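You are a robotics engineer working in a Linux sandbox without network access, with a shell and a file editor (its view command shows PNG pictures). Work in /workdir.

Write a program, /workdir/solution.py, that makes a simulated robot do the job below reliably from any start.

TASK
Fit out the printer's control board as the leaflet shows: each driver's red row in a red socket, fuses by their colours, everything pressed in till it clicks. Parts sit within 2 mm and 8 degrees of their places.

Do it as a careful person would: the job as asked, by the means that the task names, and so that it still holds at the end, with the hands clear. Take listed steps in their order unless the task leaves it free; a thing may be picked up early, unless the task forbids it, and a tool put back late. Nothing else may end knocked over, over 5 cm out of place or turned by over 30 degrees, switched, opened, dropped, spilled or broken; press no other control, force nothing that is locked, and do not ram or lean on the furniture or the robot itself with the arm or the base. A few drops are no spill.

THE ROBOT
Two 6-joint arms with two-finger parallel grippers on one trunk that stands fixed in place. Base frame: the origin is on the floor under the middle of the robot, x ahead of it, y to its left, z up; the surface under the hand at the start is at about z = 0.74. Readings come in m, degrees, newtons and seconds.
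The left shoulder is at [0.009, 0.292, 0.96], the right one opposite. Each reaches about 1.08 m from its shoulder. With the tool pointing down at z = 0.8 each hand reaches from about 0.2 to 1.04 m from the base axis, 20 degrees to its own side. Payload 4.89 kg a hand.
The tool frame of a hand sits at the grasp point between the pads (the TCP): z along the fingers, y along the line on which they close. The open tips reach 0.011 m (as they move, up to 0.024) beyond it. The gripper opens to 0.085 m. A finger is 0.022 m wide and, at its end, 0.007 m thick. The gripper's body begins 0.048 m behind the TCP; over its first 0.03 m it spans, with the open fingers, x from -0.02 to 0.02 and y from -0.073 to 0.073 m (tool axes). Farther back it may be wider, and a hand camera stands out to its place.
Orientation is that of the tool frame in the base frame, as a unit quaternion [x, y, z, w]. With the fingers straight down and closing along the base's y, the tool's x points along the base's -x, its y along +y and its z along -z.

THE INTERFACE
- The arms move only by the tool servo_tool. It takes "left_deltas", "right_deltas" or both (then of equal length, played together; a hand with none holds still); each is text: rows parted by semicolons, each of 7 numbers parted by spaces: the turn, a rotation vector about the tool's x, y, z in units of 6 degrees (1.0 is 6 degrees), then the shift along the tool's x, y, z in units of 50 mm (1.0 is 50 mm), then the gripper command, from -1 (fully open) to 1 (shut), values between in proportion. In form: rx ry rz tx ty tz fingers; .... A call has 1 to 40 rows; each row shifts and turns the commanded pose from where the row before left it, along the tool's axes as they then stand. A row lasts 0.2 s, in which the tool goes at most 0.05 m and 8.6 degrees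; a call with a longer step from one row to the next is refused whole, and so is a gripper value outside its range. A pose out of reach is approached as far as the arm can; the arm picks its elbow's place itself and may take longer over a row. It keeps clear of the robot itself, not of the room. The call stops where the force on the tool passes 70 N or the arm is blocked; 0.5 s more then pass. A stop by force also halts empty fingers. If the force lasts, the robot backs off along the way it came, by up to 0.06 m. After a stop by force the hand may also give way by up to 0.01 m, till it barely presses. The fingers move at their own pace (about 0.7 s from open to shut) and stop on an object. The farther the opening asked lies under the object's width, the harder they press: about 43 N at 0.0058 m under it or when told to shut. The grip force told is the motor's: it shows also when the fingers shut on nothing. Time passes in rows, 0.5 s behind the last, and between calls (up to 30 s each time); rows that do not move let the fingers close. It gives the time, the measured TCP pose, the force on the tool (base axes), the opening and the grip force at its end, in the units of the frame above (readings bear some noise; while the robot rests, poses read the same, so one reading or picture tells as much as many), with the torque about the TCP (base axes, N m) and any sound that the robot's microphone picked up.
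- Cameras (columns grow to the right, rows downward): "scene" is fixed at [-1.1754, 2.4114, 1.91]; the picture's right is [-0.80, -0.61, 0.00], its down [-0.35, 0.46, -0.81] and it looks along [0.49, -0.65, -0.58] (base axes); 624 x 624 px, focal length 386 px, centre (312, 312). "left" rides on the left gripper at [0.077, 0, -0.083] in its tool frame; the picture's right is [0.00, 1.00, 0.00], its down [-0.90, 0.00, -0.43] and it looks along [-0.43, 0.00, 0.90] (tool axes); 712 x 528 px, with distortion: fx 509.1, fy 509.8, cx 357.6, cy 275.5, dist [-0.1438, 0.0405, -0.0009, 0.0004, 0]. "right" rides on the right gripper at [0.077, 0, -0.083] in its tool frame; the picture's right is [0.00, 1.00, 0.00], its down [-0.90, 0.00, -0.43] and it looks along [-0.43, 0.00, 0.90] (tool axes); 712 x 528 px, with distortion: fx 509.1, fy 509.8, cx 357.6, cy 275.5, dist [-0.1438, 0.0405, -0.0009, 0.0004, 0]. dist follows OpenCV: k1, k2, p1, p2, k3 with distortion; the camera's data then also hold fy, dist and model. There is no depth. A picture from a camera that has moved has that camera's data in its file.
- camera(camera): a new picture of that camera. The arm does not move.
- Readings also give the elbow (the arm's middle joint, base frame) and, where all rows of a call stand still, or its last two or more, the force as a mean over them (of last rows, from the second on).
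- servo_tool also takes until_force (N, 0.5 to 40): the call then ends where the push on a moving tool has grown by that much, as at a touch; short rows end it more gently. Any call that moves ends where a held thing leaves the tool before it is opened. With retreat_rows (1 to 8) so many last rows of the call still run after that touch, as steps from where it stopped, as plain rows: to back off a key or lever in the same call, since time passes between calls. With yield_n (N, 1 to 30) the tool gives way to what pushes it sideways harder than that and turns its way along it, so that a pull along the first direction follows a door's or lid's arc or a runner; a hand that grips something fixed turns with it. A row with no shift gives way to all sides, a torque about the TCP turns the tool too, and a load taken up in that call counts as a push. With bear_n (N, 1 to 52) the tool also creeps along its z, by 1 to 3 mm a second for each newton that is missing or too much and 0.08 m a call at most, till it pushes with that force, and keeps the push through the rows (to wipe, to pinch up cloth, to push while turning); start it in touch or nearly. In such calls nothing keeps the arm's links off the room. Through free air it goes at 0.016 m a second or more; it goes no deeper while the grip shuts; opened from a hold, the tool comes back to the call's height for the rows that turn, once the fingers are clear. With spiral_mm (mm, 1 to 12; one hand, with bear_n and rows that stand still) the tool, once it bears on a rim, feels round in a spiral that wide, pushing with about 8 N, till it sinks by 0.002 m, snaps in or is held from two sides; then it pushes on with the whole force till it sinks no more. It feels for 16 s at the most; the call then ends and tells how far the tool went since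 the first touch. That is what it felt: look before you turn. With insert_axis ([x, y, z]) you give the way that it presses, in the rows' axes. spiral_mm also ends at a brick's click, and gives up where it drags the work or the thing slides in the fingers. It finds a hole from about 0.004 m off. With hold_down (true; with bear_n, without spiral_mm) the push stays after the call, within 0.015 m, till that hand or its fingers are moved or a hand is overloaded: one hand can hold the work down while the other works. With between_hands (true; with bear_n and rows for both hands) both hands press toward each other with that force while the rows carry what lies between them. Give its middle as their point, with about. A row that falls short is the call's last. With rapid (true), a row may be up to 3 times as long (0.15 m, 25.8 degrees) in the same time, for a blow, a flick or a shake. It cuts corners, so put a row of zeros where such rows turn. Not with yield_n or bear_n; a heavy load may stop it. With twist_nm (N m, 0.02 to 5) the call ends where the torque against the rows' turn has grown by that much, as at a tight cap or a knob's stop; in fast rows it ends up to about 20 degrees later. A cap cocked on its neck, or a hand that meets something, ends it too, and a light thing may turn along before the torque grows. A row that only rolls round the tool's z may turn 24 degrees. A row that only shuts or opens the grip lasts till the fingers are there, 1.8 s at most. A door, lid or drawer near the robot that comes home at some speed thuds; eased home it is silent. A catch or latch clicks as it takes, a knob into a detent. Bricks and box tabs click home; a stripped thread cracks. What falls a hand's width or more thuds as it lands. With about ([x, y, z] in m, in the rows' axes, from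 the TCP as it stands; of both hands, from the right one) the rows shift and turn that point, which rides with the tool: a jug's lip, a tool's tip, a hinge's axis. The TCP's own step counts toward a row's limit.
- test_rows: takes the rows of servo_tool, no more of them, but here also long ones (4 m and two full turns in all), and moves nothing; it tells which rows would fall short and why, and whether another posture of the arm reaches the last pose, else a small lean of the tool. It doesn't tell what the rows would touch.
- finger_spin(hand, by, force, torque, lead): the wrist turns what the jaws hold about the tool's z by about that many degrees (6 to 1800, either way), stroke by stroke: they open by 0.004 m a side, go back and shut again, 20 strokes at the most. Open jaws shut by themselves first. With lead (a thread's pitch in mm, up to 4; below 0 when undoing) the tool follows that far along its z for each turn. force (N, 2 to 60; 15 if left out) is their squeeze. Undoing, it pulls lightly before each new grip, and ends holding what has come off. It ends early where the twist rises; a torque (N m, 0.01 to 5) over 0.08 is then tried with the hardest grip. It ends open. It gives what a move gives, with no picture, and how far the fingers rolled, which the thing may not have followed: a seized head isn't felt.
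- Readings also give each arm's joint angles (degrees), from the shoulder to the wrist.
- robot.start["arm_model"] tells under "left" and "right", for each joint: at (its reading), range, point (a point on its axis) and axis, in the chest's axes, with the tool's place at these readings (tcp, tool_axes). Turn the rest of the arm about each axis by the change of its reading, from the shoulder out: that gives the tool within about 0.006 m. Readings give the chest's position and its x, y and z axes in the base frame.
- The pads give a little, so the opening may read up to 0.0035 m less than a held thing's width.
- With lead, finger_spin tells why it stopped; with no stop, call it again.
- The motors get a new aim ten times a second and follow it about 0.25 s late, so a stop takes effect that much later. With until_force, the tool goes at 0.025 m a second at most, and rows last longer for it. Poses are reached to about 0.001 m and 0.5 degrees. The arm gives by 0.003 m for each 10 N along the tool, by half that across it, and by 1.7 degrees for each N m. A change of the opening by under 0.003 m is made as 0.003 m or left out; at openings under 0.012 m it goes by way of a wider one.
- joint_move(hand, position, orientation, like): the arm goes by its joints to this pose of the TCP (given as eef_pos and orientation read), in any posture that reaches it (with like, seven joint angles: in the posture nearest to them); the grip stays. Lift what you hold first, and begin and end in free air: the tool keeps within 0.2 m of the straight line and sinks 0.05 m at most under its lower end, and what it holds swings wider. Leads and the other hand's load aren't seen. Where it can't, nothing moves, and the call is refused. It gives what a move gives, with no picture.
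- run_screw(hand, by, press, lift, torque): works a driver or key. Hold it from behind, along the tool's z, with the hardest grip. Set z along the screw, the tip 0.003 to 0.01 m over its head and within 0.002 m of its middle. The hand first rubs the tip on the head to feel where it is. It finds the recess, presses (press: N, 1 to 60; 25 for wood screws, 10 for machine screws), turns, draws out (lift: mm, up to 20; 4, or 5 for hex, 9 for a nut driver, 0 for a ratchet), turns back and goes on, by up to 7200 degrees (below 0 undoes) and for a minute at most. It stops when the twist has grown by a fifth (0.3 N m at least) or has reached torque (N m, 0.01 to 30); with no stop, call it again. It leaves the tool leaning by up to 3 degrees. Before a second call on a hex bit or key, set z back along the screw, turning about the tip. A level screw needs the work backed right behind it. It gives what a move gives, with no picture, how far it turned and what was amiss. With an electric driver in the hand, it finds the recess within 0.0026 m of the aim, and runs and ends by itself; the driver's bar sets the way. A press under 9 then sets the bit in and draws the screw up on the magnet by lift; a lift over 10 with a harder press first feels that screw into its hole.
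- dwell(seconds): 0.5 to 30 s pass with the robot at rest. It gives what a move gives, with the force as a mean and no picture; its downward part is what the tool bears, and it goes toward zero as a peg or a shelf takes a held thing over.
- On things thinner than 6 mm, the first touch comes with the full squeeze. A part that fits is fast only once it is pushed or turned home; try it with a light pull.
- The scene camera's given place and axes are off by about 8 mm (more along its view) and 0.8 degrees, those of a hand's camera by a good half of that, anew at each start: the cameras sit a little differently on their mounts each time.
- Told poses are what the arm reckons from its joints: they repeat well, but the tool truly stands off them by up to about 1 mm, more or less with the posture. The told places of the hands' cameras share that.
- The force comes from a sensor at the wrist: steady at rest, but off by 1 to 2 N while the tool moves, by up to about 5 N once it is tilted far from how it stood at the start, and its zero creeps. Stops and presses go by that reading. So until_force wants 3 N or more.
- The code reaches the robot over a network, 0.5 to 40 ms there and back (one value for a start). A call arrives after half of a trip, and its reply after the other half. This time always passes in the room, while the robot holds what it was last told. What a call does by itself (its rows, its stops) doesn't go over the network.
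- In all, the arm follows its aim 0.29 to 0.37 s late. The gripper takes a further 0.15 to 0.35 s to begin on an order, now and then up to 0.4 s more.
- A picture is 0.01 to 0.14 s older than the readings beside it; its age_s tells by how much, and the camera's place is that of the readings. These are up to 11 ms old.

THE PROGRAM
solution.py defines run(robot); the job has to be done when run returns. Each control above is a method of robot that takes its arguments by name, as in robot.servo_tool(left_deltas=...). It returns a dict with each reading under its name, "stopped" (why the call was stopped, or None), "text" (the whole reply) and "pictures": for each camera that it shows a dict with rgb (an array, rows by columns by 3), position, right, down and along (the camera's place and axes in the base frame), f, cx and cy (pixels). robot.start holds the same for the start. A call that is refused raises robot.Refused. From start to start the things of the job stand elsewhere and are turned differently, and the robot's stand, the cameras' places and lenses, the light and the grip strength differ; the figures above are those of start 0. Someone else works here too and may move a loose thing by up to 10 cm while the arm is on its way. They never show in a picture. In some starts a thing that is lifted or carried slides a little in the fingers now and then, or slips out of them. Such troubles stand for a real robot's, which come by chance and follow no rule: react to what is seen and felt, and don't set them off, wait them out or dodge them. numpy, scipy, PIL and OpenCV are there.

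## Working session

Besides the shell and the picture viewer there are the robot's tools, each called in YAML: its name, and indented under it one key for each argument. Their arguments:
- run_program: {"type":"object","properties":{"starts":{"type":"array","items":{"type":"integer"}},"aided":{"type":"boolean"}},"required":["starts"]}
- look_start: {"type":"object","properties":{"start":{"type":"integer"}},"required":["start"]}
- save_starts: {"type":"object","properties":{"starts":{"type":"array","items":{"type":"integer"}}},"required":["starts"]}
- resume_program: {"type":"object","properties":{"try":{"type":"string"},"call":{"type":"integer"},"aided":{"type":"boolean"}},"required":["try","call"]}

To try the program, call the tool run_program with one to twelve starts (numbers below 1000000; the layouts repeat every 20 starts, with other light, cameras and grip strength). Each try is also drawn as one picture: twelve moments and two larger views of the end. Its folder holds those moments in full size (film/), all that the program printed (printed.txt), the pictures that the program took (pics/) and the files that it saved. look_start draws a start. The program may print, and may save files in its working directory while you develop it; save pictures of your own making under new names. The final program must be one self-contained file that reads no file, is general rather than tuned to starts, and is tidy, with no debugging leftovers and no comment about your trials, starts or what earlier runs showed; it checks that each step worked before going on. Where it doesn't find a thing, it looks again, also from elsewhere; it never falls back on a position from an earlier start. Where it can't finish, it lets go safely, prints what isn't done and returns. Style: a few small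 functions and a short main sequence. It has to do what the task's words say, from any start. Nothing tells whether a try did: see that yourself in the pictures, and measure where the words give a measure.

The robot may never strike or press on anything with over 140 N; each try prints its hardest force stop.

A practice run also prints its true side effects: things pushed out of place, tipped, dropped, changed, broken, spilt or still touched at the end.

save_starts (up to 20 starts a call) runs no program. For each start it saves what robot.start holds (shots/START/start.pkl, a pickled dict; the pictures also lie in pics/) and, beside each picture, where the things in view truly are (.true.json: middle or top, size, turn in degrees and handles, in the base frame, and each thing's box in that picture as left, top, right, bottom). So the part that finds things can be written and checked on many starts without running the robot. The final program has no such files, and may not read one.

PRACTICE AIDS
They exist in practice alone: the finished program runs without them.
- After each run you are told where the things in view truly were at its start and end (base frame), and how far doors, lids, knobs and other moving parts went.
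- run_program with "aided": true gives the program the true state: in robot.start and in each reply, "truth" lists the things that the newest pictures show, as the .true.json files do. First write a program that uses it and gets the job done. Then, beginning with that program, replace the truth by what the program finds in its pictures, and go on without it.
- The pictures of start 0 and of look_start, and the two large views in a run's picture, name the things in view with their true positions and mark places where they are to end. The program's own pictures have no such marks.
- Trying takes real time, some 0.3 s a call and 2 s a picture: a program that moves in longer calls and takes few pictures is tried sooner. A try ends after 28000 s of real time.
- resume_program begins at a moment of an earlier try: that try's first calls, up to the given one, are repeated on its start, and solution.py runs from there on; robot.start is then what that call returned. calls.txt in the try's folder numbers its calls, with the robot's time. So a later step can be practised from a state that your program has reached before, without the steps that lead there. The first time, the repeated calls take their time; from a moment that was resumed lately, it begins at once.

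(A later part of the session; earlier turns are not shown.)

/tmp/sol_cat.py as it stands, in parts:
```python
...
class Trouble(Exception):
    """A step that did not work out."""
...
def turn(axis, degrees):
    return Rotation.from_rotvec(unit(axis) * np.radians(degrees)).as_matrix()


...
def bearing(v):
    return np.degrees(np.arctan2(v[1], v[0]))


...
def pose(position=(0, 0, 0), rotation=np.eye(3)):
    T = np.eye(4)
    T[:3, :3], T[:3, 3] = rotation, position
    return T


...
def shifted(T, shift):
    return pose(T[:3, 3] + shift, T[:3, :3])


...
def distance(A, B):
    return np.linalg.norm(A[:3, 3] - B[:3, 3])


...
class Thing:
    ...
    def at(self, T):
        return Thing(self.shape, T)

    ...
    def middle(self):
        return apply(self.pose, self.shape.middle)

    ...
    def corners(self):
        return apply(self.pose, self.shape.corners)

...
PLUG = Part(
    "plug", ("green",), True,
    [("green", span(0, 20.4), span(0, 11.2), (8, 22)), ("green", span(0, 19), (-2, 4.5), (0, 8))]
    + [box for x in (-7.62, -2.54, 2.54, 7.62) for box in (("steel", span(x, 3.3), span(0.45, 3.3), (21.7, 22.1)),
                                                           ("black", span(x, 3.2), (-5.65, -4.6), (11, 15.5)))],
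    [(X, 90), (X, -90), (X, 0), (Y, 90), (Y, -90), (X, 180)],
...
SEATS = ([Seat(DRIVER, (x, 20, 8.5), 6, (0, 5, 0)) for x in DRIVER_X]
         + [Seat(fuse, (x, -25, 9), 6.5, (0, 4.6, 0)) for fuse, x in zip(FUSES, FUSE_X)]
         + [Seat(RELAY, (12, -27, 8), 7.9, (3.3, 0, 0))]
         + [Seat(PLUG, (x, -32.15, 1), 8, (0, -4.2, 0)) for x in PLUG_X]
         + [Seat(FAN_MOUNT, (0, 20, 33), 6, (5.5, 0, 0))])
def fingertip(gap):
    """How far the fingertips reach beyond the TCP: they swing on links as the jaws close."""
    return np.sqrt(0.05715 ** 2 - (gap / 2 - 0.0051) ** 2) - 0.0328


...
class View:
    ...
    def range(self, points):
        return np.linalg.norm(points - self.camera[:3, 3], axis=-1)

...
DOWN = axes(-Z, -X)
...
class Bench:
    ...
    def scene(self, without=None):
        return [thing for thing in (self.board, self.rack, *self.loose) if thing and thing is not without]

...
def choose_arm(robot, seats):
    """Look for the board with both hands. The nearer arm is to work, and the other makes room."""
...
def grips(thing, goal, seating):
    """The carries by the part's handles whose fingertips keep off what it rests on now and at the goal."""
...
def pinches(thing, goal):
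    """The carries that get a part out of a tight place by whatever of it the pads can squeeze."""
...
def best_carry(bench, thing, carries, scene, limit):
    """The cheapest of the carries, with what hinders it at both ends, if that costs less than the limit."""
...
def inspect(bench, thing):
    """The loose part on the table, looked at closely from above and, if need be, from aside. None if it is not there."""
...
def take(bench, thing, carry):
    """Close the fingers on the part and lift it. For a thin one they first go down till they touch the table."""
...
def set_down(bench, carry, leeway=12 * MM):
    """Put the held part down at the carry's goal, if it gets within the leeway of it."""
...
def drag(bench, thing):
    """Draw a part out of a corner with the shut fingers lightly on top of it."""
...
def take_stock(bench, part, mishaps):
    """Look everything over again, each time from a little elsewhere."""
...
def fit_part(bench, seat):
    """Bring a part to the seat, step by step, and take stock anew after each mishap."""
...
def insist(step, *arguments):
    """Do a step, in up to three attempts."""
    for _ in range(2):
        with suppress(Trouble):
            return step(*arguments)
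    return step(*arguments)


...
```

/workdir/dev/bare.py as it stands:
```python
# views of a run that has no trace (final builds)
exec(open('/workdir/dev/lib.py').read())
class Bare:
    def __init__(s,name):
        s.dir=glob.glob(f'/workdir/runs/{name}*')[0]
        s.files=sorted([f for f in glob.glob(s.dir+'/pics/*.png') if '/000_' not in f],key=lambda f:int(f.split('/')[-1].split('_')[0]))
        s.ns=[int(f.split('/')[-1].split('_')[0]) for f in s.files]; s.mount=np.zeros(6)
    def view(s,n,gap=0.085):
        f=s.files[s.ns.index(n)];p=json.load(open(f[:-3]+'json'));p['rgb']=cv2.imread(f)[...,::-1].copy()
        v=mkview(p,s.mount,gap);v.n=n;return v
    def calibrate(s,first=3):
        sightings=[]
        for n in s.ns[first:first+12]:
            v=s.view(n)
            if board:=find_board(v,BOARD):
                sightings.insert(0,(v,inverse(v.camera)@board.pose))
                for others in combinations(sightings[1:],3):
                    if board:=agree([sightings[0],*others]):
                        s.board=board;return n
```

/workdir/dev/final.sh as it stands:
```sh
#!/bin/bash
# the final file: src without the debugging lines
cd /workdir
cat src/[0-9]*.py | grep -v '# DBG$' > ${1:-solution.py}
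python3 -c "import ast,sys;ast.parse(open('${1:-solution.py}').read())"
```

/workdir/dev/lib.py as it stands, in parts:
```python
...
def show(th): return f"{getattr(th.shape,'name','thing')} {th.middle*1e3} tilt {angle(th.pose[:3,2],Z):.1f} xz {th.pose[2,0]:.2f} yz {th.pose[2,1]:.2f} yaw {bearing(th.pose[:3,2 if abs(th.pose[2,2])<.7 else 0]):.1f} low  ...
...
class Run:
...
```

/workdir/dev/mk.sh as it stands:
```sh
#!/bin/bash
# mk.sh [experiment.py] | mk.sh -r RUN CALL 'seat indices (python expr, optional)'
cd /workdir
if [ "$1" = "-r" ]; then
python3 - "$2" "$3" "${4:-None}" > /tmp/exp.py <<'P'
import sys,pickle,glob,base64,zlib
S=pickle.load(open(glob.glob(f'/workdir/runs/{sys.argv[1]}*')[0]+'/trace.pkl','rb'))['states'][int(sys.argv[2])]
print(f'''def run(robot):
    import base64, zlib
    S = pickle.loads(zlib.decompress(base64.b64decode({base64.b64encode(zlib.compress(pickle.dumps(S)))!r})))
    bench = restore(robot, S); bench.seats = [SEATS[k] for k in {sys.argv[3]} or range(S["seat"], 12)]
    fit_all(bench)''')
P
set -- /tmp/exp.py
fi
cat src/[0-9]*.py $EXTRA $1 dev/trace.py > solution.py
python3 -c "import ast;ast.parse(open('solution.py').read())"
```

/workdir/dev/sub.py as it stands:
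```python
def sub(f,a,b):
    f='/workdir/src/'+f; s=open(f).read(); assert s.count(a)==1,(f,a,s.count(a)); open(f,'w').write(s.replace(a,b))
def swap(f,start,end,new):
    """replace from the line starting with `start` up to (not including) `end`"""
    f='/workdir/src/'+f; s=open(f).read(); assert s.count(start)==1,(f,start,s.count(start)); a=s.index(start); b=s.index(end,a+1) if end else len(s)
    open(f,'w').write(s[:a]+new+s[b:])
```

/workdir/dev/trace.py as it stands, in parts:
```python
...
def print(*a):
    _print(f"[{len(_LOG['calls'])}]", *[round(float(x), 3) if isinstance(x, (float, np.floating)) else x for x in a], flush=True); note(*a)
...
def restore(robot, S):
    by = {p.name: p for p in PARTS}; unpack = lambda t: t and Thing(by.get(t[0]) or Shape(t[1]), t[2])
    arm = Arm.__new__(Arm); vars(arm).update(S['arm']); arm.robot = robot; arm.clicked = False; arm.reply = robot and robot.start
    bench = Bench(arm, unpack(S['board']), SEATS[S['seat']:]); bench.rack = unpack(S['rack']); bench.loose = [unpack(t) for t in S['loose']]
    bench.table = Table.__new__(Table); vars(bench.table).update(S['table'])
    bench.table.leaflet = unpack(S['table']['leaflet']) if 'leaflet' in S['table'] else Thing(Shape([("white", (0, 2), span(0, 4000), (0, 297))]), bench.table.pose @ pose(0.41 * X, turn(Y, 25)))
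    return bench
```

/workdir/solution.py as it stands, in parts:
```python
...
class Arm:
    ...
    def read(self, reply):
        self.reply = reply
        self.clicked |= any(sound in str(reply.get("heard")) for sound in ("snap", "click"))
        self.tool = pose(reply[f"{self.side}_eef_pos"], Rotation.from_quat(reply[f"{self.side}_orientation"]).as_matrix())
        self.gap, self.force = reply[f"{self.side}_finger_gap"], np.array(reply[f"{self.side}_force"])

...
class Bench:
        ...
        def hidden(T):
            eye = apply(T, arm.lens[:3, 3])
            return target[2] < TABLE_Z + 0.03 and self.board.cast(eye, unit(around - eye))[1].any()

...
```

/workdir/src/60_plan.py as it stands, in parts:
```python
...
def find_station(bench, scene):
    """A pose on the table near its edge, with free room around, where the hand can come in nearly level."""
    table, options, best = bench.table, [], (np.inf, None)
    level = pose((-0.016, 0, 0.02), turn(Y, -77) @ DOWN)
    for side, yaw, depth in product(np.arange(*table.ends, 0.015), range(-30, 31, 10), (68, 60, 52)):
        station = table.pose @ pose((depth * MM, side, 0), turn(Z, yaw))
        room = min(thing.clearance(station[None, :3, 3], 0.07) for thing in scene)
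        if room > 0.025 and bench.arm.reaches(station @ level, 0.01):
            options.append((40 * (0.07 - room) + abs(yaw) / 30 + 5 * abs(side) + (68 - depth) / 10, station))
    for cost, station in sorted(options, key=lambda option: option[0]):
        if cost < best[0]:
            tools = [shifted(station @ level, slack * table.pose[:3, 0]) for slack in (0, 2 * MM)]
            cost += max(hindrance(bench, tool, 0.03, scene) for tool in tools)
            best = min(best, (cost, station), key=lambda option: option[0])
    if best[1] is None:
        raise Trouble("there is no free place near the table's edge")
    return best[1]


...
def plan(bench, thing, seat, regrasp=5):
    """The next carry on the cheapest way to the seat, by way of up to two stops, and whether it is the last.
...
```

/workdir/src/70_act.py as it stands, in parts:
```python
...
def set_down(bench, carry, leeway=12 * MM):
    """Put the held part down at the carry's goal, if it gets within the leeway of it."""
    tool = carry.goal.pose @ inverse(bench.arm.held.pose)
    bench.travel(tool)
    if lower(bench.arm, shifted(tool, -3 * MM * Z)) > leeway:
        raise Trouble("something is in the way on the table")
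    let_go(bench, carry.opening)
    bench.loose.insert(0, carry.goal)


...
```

```bash
cd /workdir && dev/final.sh && cp solution.py bak/final_059.py && diff bak/final_048.py solution.py; grep -c DBG solution.py; grep -n "note(\|keep(\|checkpoint\|open(\|truth" solution.py; awk 'length>124' solution.py | wc -l; python3 -m pyflakes solution.py 2>&1 | head -5
cat > /tmp/a.py <<'E'
exec(open('/workdir/dev/bare.py').read())
B=Bare('058_start145')
cv2.imwrite('v/hidden.png',cv2.resize(cv2.imread(B.files[-11])[40:380,130:590],None,fx=1.5,fy=1.5,interpolation=cv2.INTER_CUBIC))
E
python3 /tmp/a.py
```

```text
1314a1315,1342
> def plan_drag(bench, thing):
>     """The shut hand's pose with its fingertips on top of the part, and the shift that gives the part most room.
> 
>     A lying driver would only rock if it were drawn across its top edge.
>     """
>     table, scene = bench.table, bench.scene(thing)
> 
>     def room(shift):
>         moved = thing.at(shifted(thing.pose, shift))
>         beyond = np.maximum(table.under_leaflet(moved.points), table.overhang(moved.points)).max()
>         return min(moved.room(scene, 0.03), -beyond) - 0.1 * np.linalg.norm(moved.middle - bench.arm.base)
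> 
>     ways = [heading(yaw) for yaw in range(0, 360, 15)]
>     ways = [way for way in ways if thing.shape is not DRIVER or abs(way @ thing.pose[:3, 2]) < 0.15]
>     shift = 40 * MM * max(ways, key=lambda way: sum(room(far * MM * way) for far in (4, 10, 20, 40)))
>     front, options = max(thing.corners, key=shift.dot), []
>     for share, lean, yaw in product((0, 0.5, 1), range(-60, 61, 10), range(0, 360, 15)):
>         x, y, _ = (1 - share) * thing.middle + share * front
>         tool = pose((x, y, thing.corners[:, 2].max()), turn(Z, yaw) @ turn(Y, lean) @ DOWN)
>         tool = tool @ pose((0.011 * np.sign(lean), 0, -fingertip(0)))
>         hindered = sum(hindrance(bench, shifted(tool, end), 0, scene) for end in (0, shift))
>         options.append((10 * share + abs(lean) / 5 + hindered, tool))
>     cost, tool = min(options, key=lambda option: option[0])
>     if cost == np.inf:
>         raise Trouble("there is no way to get at it")
>     return tool, shift
> 
> 
1322c1350,1353
<     """The next carry on the cheapest way to the seat, by way of up to two stops, and whether it is the last."""
---
>     """The next carry on the cheapest way to the seat, by way of up to two stops, and whether it is the last.
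> 
>     The carry has no goal if there is no way to take hold of the part.
>     """
1346,1347d1376
<     if not best.goal:
<         raise Trouble("there is no way to take hold of it")
1440a1470,1480
> def drag(bench, thing):
>     """Draw a part out of a corner with the shut fingers lightly on top of it."""
>     arm, (tool, shift) = bench.arm, plan_drag(bench, thing)
>     arm.jaws(0)
>     bench.travel(tool)
>     if lower(arm, shifted(tool, -6 * MM * Z)) < 0.01:
>         pressing = shifted(arm.aim, -1.5 * MM * Z)
>         arm.play([pressing] + arm.between(pressing, shifted(pressing, shift), 3 * MM), until_force=15)
>     rise(bench)
> 
> 
1634a1675,1677
>         if not carry.goal:
>             drag(bench, thing)
>             raise Trouble("there was no way to take hold of it where it lay")
0
0
python3.13: No module named pyflakes
```

View /workdir/v/hidden.png

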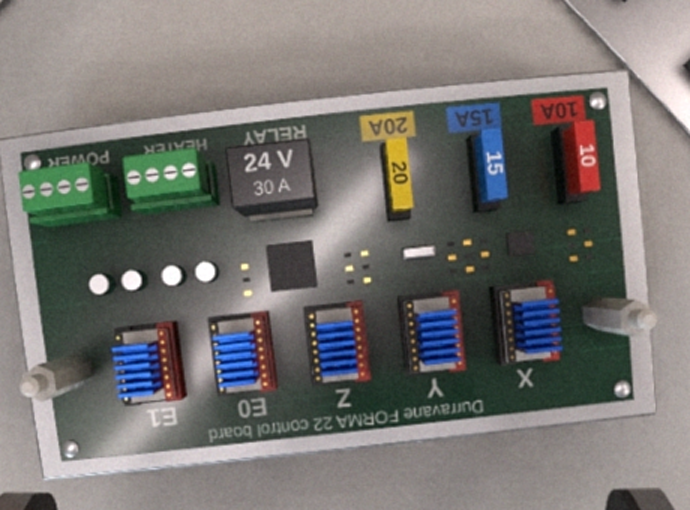

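```bash
cd /workdir && cat > /tmp/corner.py <<'E'
_pd = plan_drag
def run(robot):
    global plan_drag
    bench = choose_arm(robot, list(SEATS))
    for step in (find_table, calibrate, survey):
        insist(step, bench)
    thing = inspect(bench, min((t for t in bench.loose if t.shape is PLUG), key=lambda t: np.linalg.norm(t.middle[:2] - (0.94, -0.361))))
    R = turn(Z, 27.6 - bearing(thing.pose[:3, 2])) @ thing.pose[:3, :3]
    target = thing.at(pose(np.array([1.008, -0.137, thing.middle[2]]) - R @ PLUG.middle, R))
    goal = target.at(shifted(target.pose, 0.04 * Y))
    carry = best_carry(bench, thing, grips(thing, goal, False), bench.scene(thing), np.inf)
    take(bench, thing, carry); set_down(bench, carry)
    thing = inspect(bench, goal)
    shift = (target.middle - thing.middle) * (1, 1, 0)
    tool = pose(np.r_[thing.middle[:2] + (0.004, 0.004), thing.corners[:, 2].max()], turn(Y, -40) @ DOWN) @ pose((-0.011, 0, -fingertip(0)))
    plan_drag = lambda *a: (tool, shift)
    drag(bench, thing)
    plan_drag = _pd
    bench.seats = [SEATS[9]]
    take_stock(bench, PLUG, 1)
    other = [t for t in bench.loose + bench.hints if t.shape is PLUG]
    print([show(t) for t in other])
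    _next = next_thing
    def only_corner(bench, part):
        bench.loose = [t for t in bench.loose if t.middle[1] > -0.5 or t.shape is not PLUG]
        bench.hints = [t for t in bench.hints if t.middle[1] > -0.5]
        return _next(bench, part)
    globals()['next_thing'] = only_corner
    bench.seats = [SEATS[9], SEATS[10]]
    try: fit_part(bench, SEATS[9]); print('fitted')
    except Trouble as e: print(e)
E
dev/mk.sh /tmp/corner.py
```

```text
(no output)
```

run_program:
  starts: [122]
  aided: true

```text
start 122: the program crashed; ended at 131 s after 47 calls; force stops 0; side effects: none; picture: runs/059_start122/film.png
truly, at the start (base frame, m): control unit middle [0.832, -0.26, 0.786], turned -90.0 degrees; stepper driver middle [0.733, -0.242, 0.747], turned 122.0 degrees; stepper driver middle [0.67, -0.104, 0.747], turned 142.0 degrees; stepper driver middle [0.737, -0.165, 0.747], turned 76.0 degrees; stepper driver middle [0.707, -0.023, 0.751], turned -27.0 degrees; stepper driver middle [0.918, -0.125, 0.747], turned -161.0 degrees; red fuse middle [0.845, -0.526, 0.742], turned -109.0 degrees; blue fuse middle [0.694, -0.37, 0.742], turned -70.0 degrees; yellow fuse middle [0.759, -0.491, 0.742], turned 128.0 degrees; relay middle [0.934, -0.22, 0.748], turned 20.0 degrees; terminal plug middle [0.94, -0.361, 0.746], turned -29.0 degrees; terminal plug middle [0.778, -0.613, 0.746], turned -130.0 degrees; fan mount middle [0.67, -0.24, 0.747], turned -83.0 degrees; fuse rack middle [0.802, -0.42, 0.745], turned -90.0 degrees; red tape gun middle [0.816, 0.109, 0.769], turned 10.0 degrees
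truly, at the end (base frame, m): control unit middle [0.832, -0.26, 0.786], turned -90.0 degrees; stepper driver middle [0.733, -0.242, 0.747], turned 122.0 degrees; stepper driver middle [0.67, -0.104, 0.747], turned 142.0 degrees; stepper driver middle [0.737, -0.165, 0.747], turned 76.0 degrees; stepper driver middle [0.707, -0.023, 0.751], turned -27.0 degrees; stepper driver middle [0.918, -0.125, 0.747], turned -161.0 degrees; red fuse middle [0.845, -0.526, 0.742], turned -109.0 degrees; blue fuse middle [0.694, -0.37, 0.742], turned -70.0 degrees; yellow fuse middle [0.759, -0.491, 0.742], turned 128.0 degrees; relay middle [0.934, -0.22, 0.748], turned 20.0 degrees; terminal plug middle [0.94, -0.361, 0.746], turned -29.0 degrees; terminal plug middle [0.778, -0.613, 0.746], turned -130.0 degrees; fan mount middle [0.67, -0.24, 0.747], turned -83.0 degrees; control board leaflet middle [1.098, -0.353, 0.873], turned -87.0 degrees; fuse rack middle [0.802, -0.42, 0.745], turned -90.0 degrees; red tape gun middle [0.816, 0.109, 0.769], turned 10.0 degrees
truly, parts that move: shipping carton right wall turns from 90 (shut) to 0 (open) degrees: 2 at the start, 2 to 2 on the way, 2 at the end; shipping carton back bottom flap turns from 90 (shut) to 0 (open) degrees: 0 at the start, 0 to 0 on the way, 0 at the end; shipping carton back wall turns from 90 (shut) to 0 (open) degrees: 178 at the start, 178 to 178 on the way, 178 at the end; shipping carton right bottom flap turns from 90 (shut) to 0 (open) degrees: -0 at the start, -0 to -0 on the way, -0 at the end; shipping carton back top flap turns from 90 (shut) to 0 (open) degrees: 0 at the start, 0 to 0 on the way, 0 at the end; shipping carton right top flap turns from 90 (shut) to 0 (open) degrees: -0 at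 the start, -0 to -0 on the way, -0 at the end
[47] cpu 59.376
Traceback (most recent call last):
  File "solution.py", line 1848, in run
    try: _run(_Robot(robot))
         ~~~~^^^^^^^^^^^^^^^
  File "solution.py", line 1798, in run
    take(bench, thing, carry); set_down(bench, carry)
    ~~~~^^^^^^^^^^^^^^^^^^^^^
  File "solution.py", line 1446, in take
    arm, tool = bench.arm, thing.pose @ carry.grip
                           ~~~~~~~~~~~^~~~~~~~~~~~
ValueError: matmul: Input operand 1 does not have enough dimensions (has 0, gufunc core with signature (n?,k),(k,m?)->(n?,m?) requires 1)
```

```bash
cd /workdir && python3 - <<'E'
s=open('/tmp/corner.py').read()
a=s.index("    R = turn(Z, 27.6"); b=s.index("    take(bench, thing, carry)")
s=s[:a]+'''    for dx, more in product((0, -0.02, -0.04), (0, 90, 180, 270)):
        R = turn(Z, more + 27.6 - bearing(thing.pose[:3, 2])) @ thing.pose[:3, :3]
        target = thing.at(pose(np.array([1.008, -0.137, thing.middle[2]]) - R @ PLUG.middle, R))
        goal = target.at(shifted(target.pose, (dx, 0.05, 0)))
        carry = best_carry(bench, thing, grips(thing, goal, False) + pinches(thing, goal), bench.scene(thing), np.inf)
        if carry.goal: break
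    print(dx, more, carry.cost)
'''+s[b:]
open('/tmp/corner.py','w').write(s)
E
dev/mk.sh /tmp/corner.py
```

```text
(no output)
```

run_program:
  starts: [122]
  aided: true

```text
start 122: the program ran to its end; ended at 1353 s after 516 calls; force stops 0; side effects: none; picture: runs/060_start122/film.png
truly, at the start (base frame, m): control unit middle [0.832, -0.26, 0.786], turned -90.0 degrees; stepper driver middle [0.733, -0.242, 0.747], turned 122.0 degrees; stepper driver middle [0.67, -0.104, 0.747], turned 142.0 degrees; stepper driver middle [0.737, -0.165, 0.747], turned 76.0 degrees; stepper driver middle [0.707, -0.023, 0.751], turned -27.0 degrees; stepper driver middle [0.918, -0.125, 0.747], turned -161.0 degrees; red fuse middle [0.845, -0.526, 0.742], turned -109.0 degrees; blue fuse middle [0.694, -0.37, 0.742], turned -70.0 degrees; yellow fuse middle [0.759, -0.491, 0.742], turned 128.0 degrees; relay middle [0.934, -0.22, 0.748], turned 20.0 degrees; terminal plug middle [0.94, -0.361, 0.746], turned -29.0 degrees; terminal plug middle [0.778, -0.613, 0.746], turned -130.0 degrees; fan mount middle [0.67, -0.24, 0.747], turned -83.0 degrees; fuse rack middle [0.802, -0.42, 0.745], turned -90.0 degrees; red tape gun middle [0.816, 0.109, 0.769], turned 10.0 degrees
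truly, at the end (base frame, m): control unit middle [0.832, -0.26, 0.786], turned -90.0 degrees; stepper driver middle [0.733, -0.242, 0.747], turned 122.0 degrees; stepper driver middle [0.636, -0.105, 0.747], turned 116.0 degrees; stepper driver middle [0.737, -0.165, 0.747], turned 76.0 degrees; stepper driver middle [0.707, -0.023, 0.751], turned -27.0 degrees; stepper driver middle [0.918, -0.125, 0.747], turned -161.0 degrees; red fuse middle [0.845, -0.526, 0.742], turned -109.0 degrees; blue fuse middle [0.694, -0.37, 0.742], turned -70.0 degrees; yellow fuse middle [0.759, -0.491, 0.742], turned 128.0 degrees; relay middle [0.934, -0.22, 0.748], turned 20.0 degrees; terminal plug middle [0.8, -0.302, 0.805], turned -89.0 degrees; terminal plug middle [0.778, -0.613, 0.746], turned -130.0 degrees; fan mount middle [0.67, -0.24, 0.747], turned -83.0 degrees; fuse rack middle [0.802, -0.42, 0.745], turned -90.0 degrees; red tape gun middle [0.816, 0.109, 0.769], turned 10.0 degrees; control board leaflet middle [1.098, -0.355, 0.873], turned -87.0 degrees
truly, parts that move: shipping carton right wall turns from 90 (shut) to 0 (open) degrees: 2 at the start, 2 to 2 on the way, 2 at the end; shipping carton back bottom flap turns from 90 (shut) to 0 (open) degrees: 0 at the start, 0 to 0 on the way, 0 at the end; shipping carton back wall turns from 90 (shut) to 0 (open) degrees: 178 at the start, 178 to 178 on the way, 178 at the end; shipping carton right bottom flap turns from 90 (shut) to 0 (open) degrees: -0 at the start, -0 to -0 on the way, -0 at the end; shipping carton back top flap turns from 90 (shut) to 0 (open) degrees: 0 at the start, 0 to 0 on the way, 0 at the end; shipping carton right top flap turns from 90 (shut) to 0 (open) degrees: -0 at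 the start, -0 to -0 on the way, -0 at the end
[47] 0 180 4.202
[99] ['plug [ 778.41 -612.5   745.83] tilt 89.5 xz -0.01 yz 1.00 yaw 140.2 low 0.1']
[108] plug: it is not to be seen
[162] plug: there was no way to take hold of it where it lay
[215] plug: something is in the way on the table
[273] plug: something is in the way on the table
[335] plug: something is in the way on the table
[399] plug: something is in the way on the table
[401] plug: it is not in the fingers
[516] fitted
[516] cpu 279.536
```

```bash
cd /workdir && awk -F'[][]' '$2>=60 && $2<=405' runs/060_start122/notes.txt | grep "drag\|plan\|inspect\|leaflet\|plug:\|lower\|hint.*plug\|part.*plug" | cut -c1-150 | head -56
```

```text
[65] inspect 1.341 plug [1009.26  -87.2   745.63] tilt 90.0 xz -0.00 yz 1.00 yaw -152.6 low 0.0 [ 1.26 -0.2  -0.03]
[65] drag [ -1.26 -49.8    0.  ] 40.0
[69] lower [ 0.41 -0.2   4.39] [ 0.7 -1.2  0. ] stopped in row 28 (right hand): the force on the tool changed by as much as was 
[70] dragged [ -2.09 -48.5   -1.71] [0.9 1.3 2.2] None
[99] leaflet 17.276 [1002.99 -364.73] 3.157
[99] part 1.32 plug [ 778.41 -612.5   745.83] tilt 89.5 xz -0.01 yz 1.00 yaw 140.2 low 0.1
[108] plug: it is not to be seen
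[140] leaflet 18.106 [1003.22 -369.23] 3.136
[140] part 1.396 plug [ 778.42 -612.61  745.79] tilt 89.3 xz -0.01 yz 1.00 yaw 140.2 low 0.1
[140] part 1.071 plug [1005.72 -135.26  745.47] tilt 89.4 xz 0.00 yz 1.00 yaw -154.3 low -0.2
[156] inspect 1.168 plug [1005.8  -136.1   745.65] tilt 89.8 xz 0.00 yz 1.00 yaw -155.0 low 0.0 [ 0.08 -0.84  0.17]
[156] drag [-20.    34.64   0.  ] 20.0
[160] lower [ 1.43 -0.12  5.23] [ 0.8 -0.1  1.1] stopped in row 27 (right hand): the force on the tool changed by as much as was 
[161] dragged [-18.27  34.68  -0.67] [ 0.2 -1.   2.9] None
[162] plug: there was no way to take hold of it where it lay
[190] leaflet 17.078 [1002.07 -367.17] 3.163
[190] part 1.34 plug [ 779.   -612.94  745.64] tilt 89.6 xz 0.00 yz 1.00 yaw 140.0 low -0.0
[190] part 1.318 plug [ 985.57 -100.71  745.66] tilt 90.0 xz 0.01 yz 1.00 yaw -155.7 low -0.1
[206] inspect 1.266 plug [ 985.89 -100.76  745.63] tilt 89.8 xz 0.00 yz 1.00 yaw -154.9 low 0.0 [ 0.32 -0.05 -0.03]
[206] plan 9.665 20.4 38.75 51.0 plug [ 667.31 -101.58  751.05] tilt 0.0 xz 0.00 yz 0.00 yaw 90.2 low 0.0
[209] lower [-0.9   0.29  0.5 ] [ 1.  -1.1 -0.5] None
[215] lower [-0.81  1.14 20.48] [ 0.9 -1.   0.7] stopped in row 8 (right hand): the force on the tool changed by as much as was a
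[215] plug: something is in the way on the table
[218] lower [ 0.23 -0.51  3.6 ] [ 0.9 -1.1 -0.1] stopped in row 12 (right hand): the force on the tool changed by as much as was 
[248] leaflet 16.197 [1000.24 -357.48] 2.651
[248] part 1.463 plug [987.83 -99.45 745.43] tilt 89.3 xz 0.01 yz 1.00 yaw -154.9 low -0.3
[248] part 1.231 plug [ 777.65 -612.56  745.78] tilt 89.3 xz 0.01 yz 1.00 yaw 140.6 low 0.1
[264] inspect 1.258 plug [988.62 -99.67 745.63] tilt 89.8 xz -0.00 yz 1.00 yaw -154.8 low 0.0 [ 0.79 -0.23  0.2 ]
[264] plan 9.666 20.4 38.803 51.0 plug [ 667.57 -101.86  751.05] tilt 0.0 xz 0.00 yz 0.00 yaw 90.2 low 0.0
[267] lower [-0.84 -0.53  0.2 ] [ 1.  -1.4 -0.5] None
[273] lower [-0.55 -0.98 18.05] [ 0.4 -0.4  0.4] stopped in row 8 (right hand): the force on the tool changed by as much as was a
[273] plug: something is in the way on the table
[276] lower [-1.61 -0.39  3.  ] [ 0.7 -0.7  0.2] stopped in row 12 (right hand): the force on the tool changed by as much as was 
[310] leaflet 16.785 [1001.11 -365.02] 3.144
[310] part 1.381 plug [ 778.04 -612.25  745.77] tilt 89.4 xz -0.00 yz 1.00 yaw 140.3 low 0.1
[310] part 1.372 plug [986.17 -99.78 745.53] tilt 89.1 xz 0.01 yz 1.00 yaw -154.6 low -0.2
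[326] inspect 1.27 plug [ 986.85 -100.29  745.64] tilt 89.7 xz 0.00 yz 1.00 yaw -154.4 low 0.0 [ 0.69 -0.52  0.1 ]
[326] plan 9.663 20.4 38.737 51.0 plug [ 664.74 -102.23  751.05] tilt 0.0 xz 0.00 yz 0.00 yaw 89.6 low 0.0
[329] lower [-0.32 -0.47  0.08] [ 0.3 -1.5 -0.4] None
[335] lower [ 0.26  0.49 18.08] [ 0.2 -1.1  0.6] stopped in row 9 (right hand): the force on the tool changed by as much as was a
[335] plug: something is in the way on the table
[338] lower [-0.68 -0.36  3.  ] [ 0.6 -0.3  0.5] stopped in row 12 (right hand): the force on the tool changed by as much as was 
[372] leaflet 17.371 [1001.38 -365.2 ] 3.139
[372] part 1.457 plug [ 778.44 -612.87  745.56] tilt 89.5 xz 0.01 yz 1.00 yaw 140.1 low -0.1
[372] part 1.285 plug [ 985.6  -100.1   745.68] tilt 90.2 xz 0.01 yz 1.00 yaw -155.8 low -0.1
[390] inspect 1.277 plug [ 986.09 -100.69  745.64] tilt 89.7 xz 0.00 yz 1.00 yaw -154.7 low 0.0 [ 0.49 -0.59 -0.04]
[390] plan 9.811 20.4 32.744 57.0 plug [ 664.96 -113.34  751.05] tilt 0.0 xz 0.00 yz 0.00 yaw 89.6 low 0.0
[393] lower [-1.05 -0.63  0.14] [ 0.4 -0.2 -0.7] None
[399] lower [-0.36 -0.1  18.27] [ 0.9 -1.3 -0.7] stopped in row 15 (right hand): the force on the tool changed by as much as was 
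[399] plug: something is in the way on the table
[401] plug: it is not in the fingers
```

```bash
cd /workdir && python3 - <<'E'
exec(open('dev/sub.py').read())
sub('70_act.py','''> leeway:
        raise Trouble("something is in the way on the table")''','''> leeway:
        bench.failures.append(pose(carry.goal.middle))
        raise Trouble("something is in the way on the table")''')
sub('60_plan.py','''            options.append((40 * (0.07 - room) + abs(yaw) / 30 + 5 * abs(side) + (68 - depth) / 10, station))
''','''            failed = sum(distance(station, T) < 0.04 for T in bench.failures)
            options.append((40 * (0.07 - room) + abs(yaw) / 30 + 5 * abs(side) + (68 - depth) / 10 + 2 * failed, station))
''')
E
cat > /tmp/a.py <<'E'
exec(open('/workdir/dev/lib.py').read())
exec(open('/workdir/dev/trace.py').read().split('def restore')[1].join(['def restore','']))
import os
# how the station and the plan's cost change after one failure at the station
for name in ['060_start122']+[os.path.basename(d) for d in sorted(glob.glob('runs/05[78]_*'))[:20]]:
    R=Run(name); st=list(R.log['states'].items()); n,S=st[3 if name[:3]=='060' else 0]
    bench=restore(None,S); seat=bench.seats[0]
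    thing=[t for t in bench.loose if t.shape is seat.part][0]; out=[]
    for k in range(2):
        s=find_station(bench,bench.scene(thing)); c,_=plan(bench,thing,seat)
        out.append(f'{s[:2,3]*1e3} cost {c.cost:.1f}'); bench.failures.append(pose(s[:3,3]+0.01*Z))
    print(name,*out,flush=True)
E
timeout 550 python3 /tmp/a.py
```

```text
060_start122 [ 667.57 -101.86] cost 9.7 [667.45 -56.86] cost 9.7
057_start130 [ 665.79 -184.38] cost 11.2 [662.64 190.6 ] cost 17.2
057_start131 [ 663.46 -305.41] cost 11.2 [665.82  24.58] cost 11.2
057_start132 [ 668.44 -303.14] cost 17.3 [665.19 116.85] cost 17.7
057_start133 [ 664.86 -293.66] cost 17.3 [667.16  66.34] cost 23.7
057_start134 [690.41 307.93] cost 11.2 [658.76 339.92] cost 11.2
057_start135 [667.4   17.13] cost 17.8 [668.03 122.12] cost 18.9
057_start136 [667.4  -13.51] cost 17.1 [668.4  136.48] cost 22.6
057_start137 [664.49  85.95] cost 19.2 [663.63 220.95] cost 33.1
057_start138 [ 666.91 -147.95] cost 11.3 [666.45 -87.95] cost 11.3
057_start139 [ 664.99 -179.32] cost 0.3 [ 663.33 -434.31] cost 0.3
057_start140 [664.21 -64.21] cost 11.3 [664.59 -19.21] cost 11.3
057_start141 [715.62  -3.71] cost 36.3 [ 715.87 -123.71] cost 36.3
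058_start142 [665.19 -87.23] cost 11.2 [ 663.12 -432.22] cost 17.3
058_start143 [ 664.04 -272.03] cost 17.3 [664.47 102.97] cost 11.2
058_start144 [662.78  66.84] cost 23.1 [661.89 171.84] cost 30.0
058_start145 [659.82 256.02] cost 13.3 [691.53 224.08] cost 13.3
058_start146 [665.47  57.49] cost 11.3 [665.77 102.49] cost 11.3
058_start147 [666.08  73.73] cost 11.3 [665.99 118.73] cost 17.8
058_start148 [664.29  88.37] cost 11.3 [ 665.79 -196.63] cost 11.3
058_start149 [666.17  -4.16] cost 17.2 [665.8   40.84] cost 17.2
```

```bash
cd /workdir && cp -r src bak/src_061 && dev/final.sh && cp solution.py bak/final_061.py && wc solution.py && grep -nE 'DBG|note\(|keep\(|truth|open\(|pickle|imwrite' solution.py; python3 -m py_compile solution.py && echo ok; diff bak/final_059.py solution.py
```

```text
 1751 10956 86013 solution.py
ok
1304c1304,1305
<             options.append((40 * (0.07 - room) + abs(yaw) / 30 + 5 * abs(side) + (68 - depth) / 10, station))
---
>             failed = sum(distance(station, T) < 0.04 for T in bench.failures)
>             options.append((40 * (0.07 - room) + abs(yaw) / 30 + 5 * abs(side) + (68 - depth) / 10 + 2 * failed, station))
1464a1466
>         bench.failures.append(pose(carry.goal.middle))
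```

```bash
cd /workdir; ls; ls tries 2>/dev/null | tail -20
```

```text
__pycache__
bak
dev
notes.txt
pics
runs
shots
solution.py
src
start0
v
```

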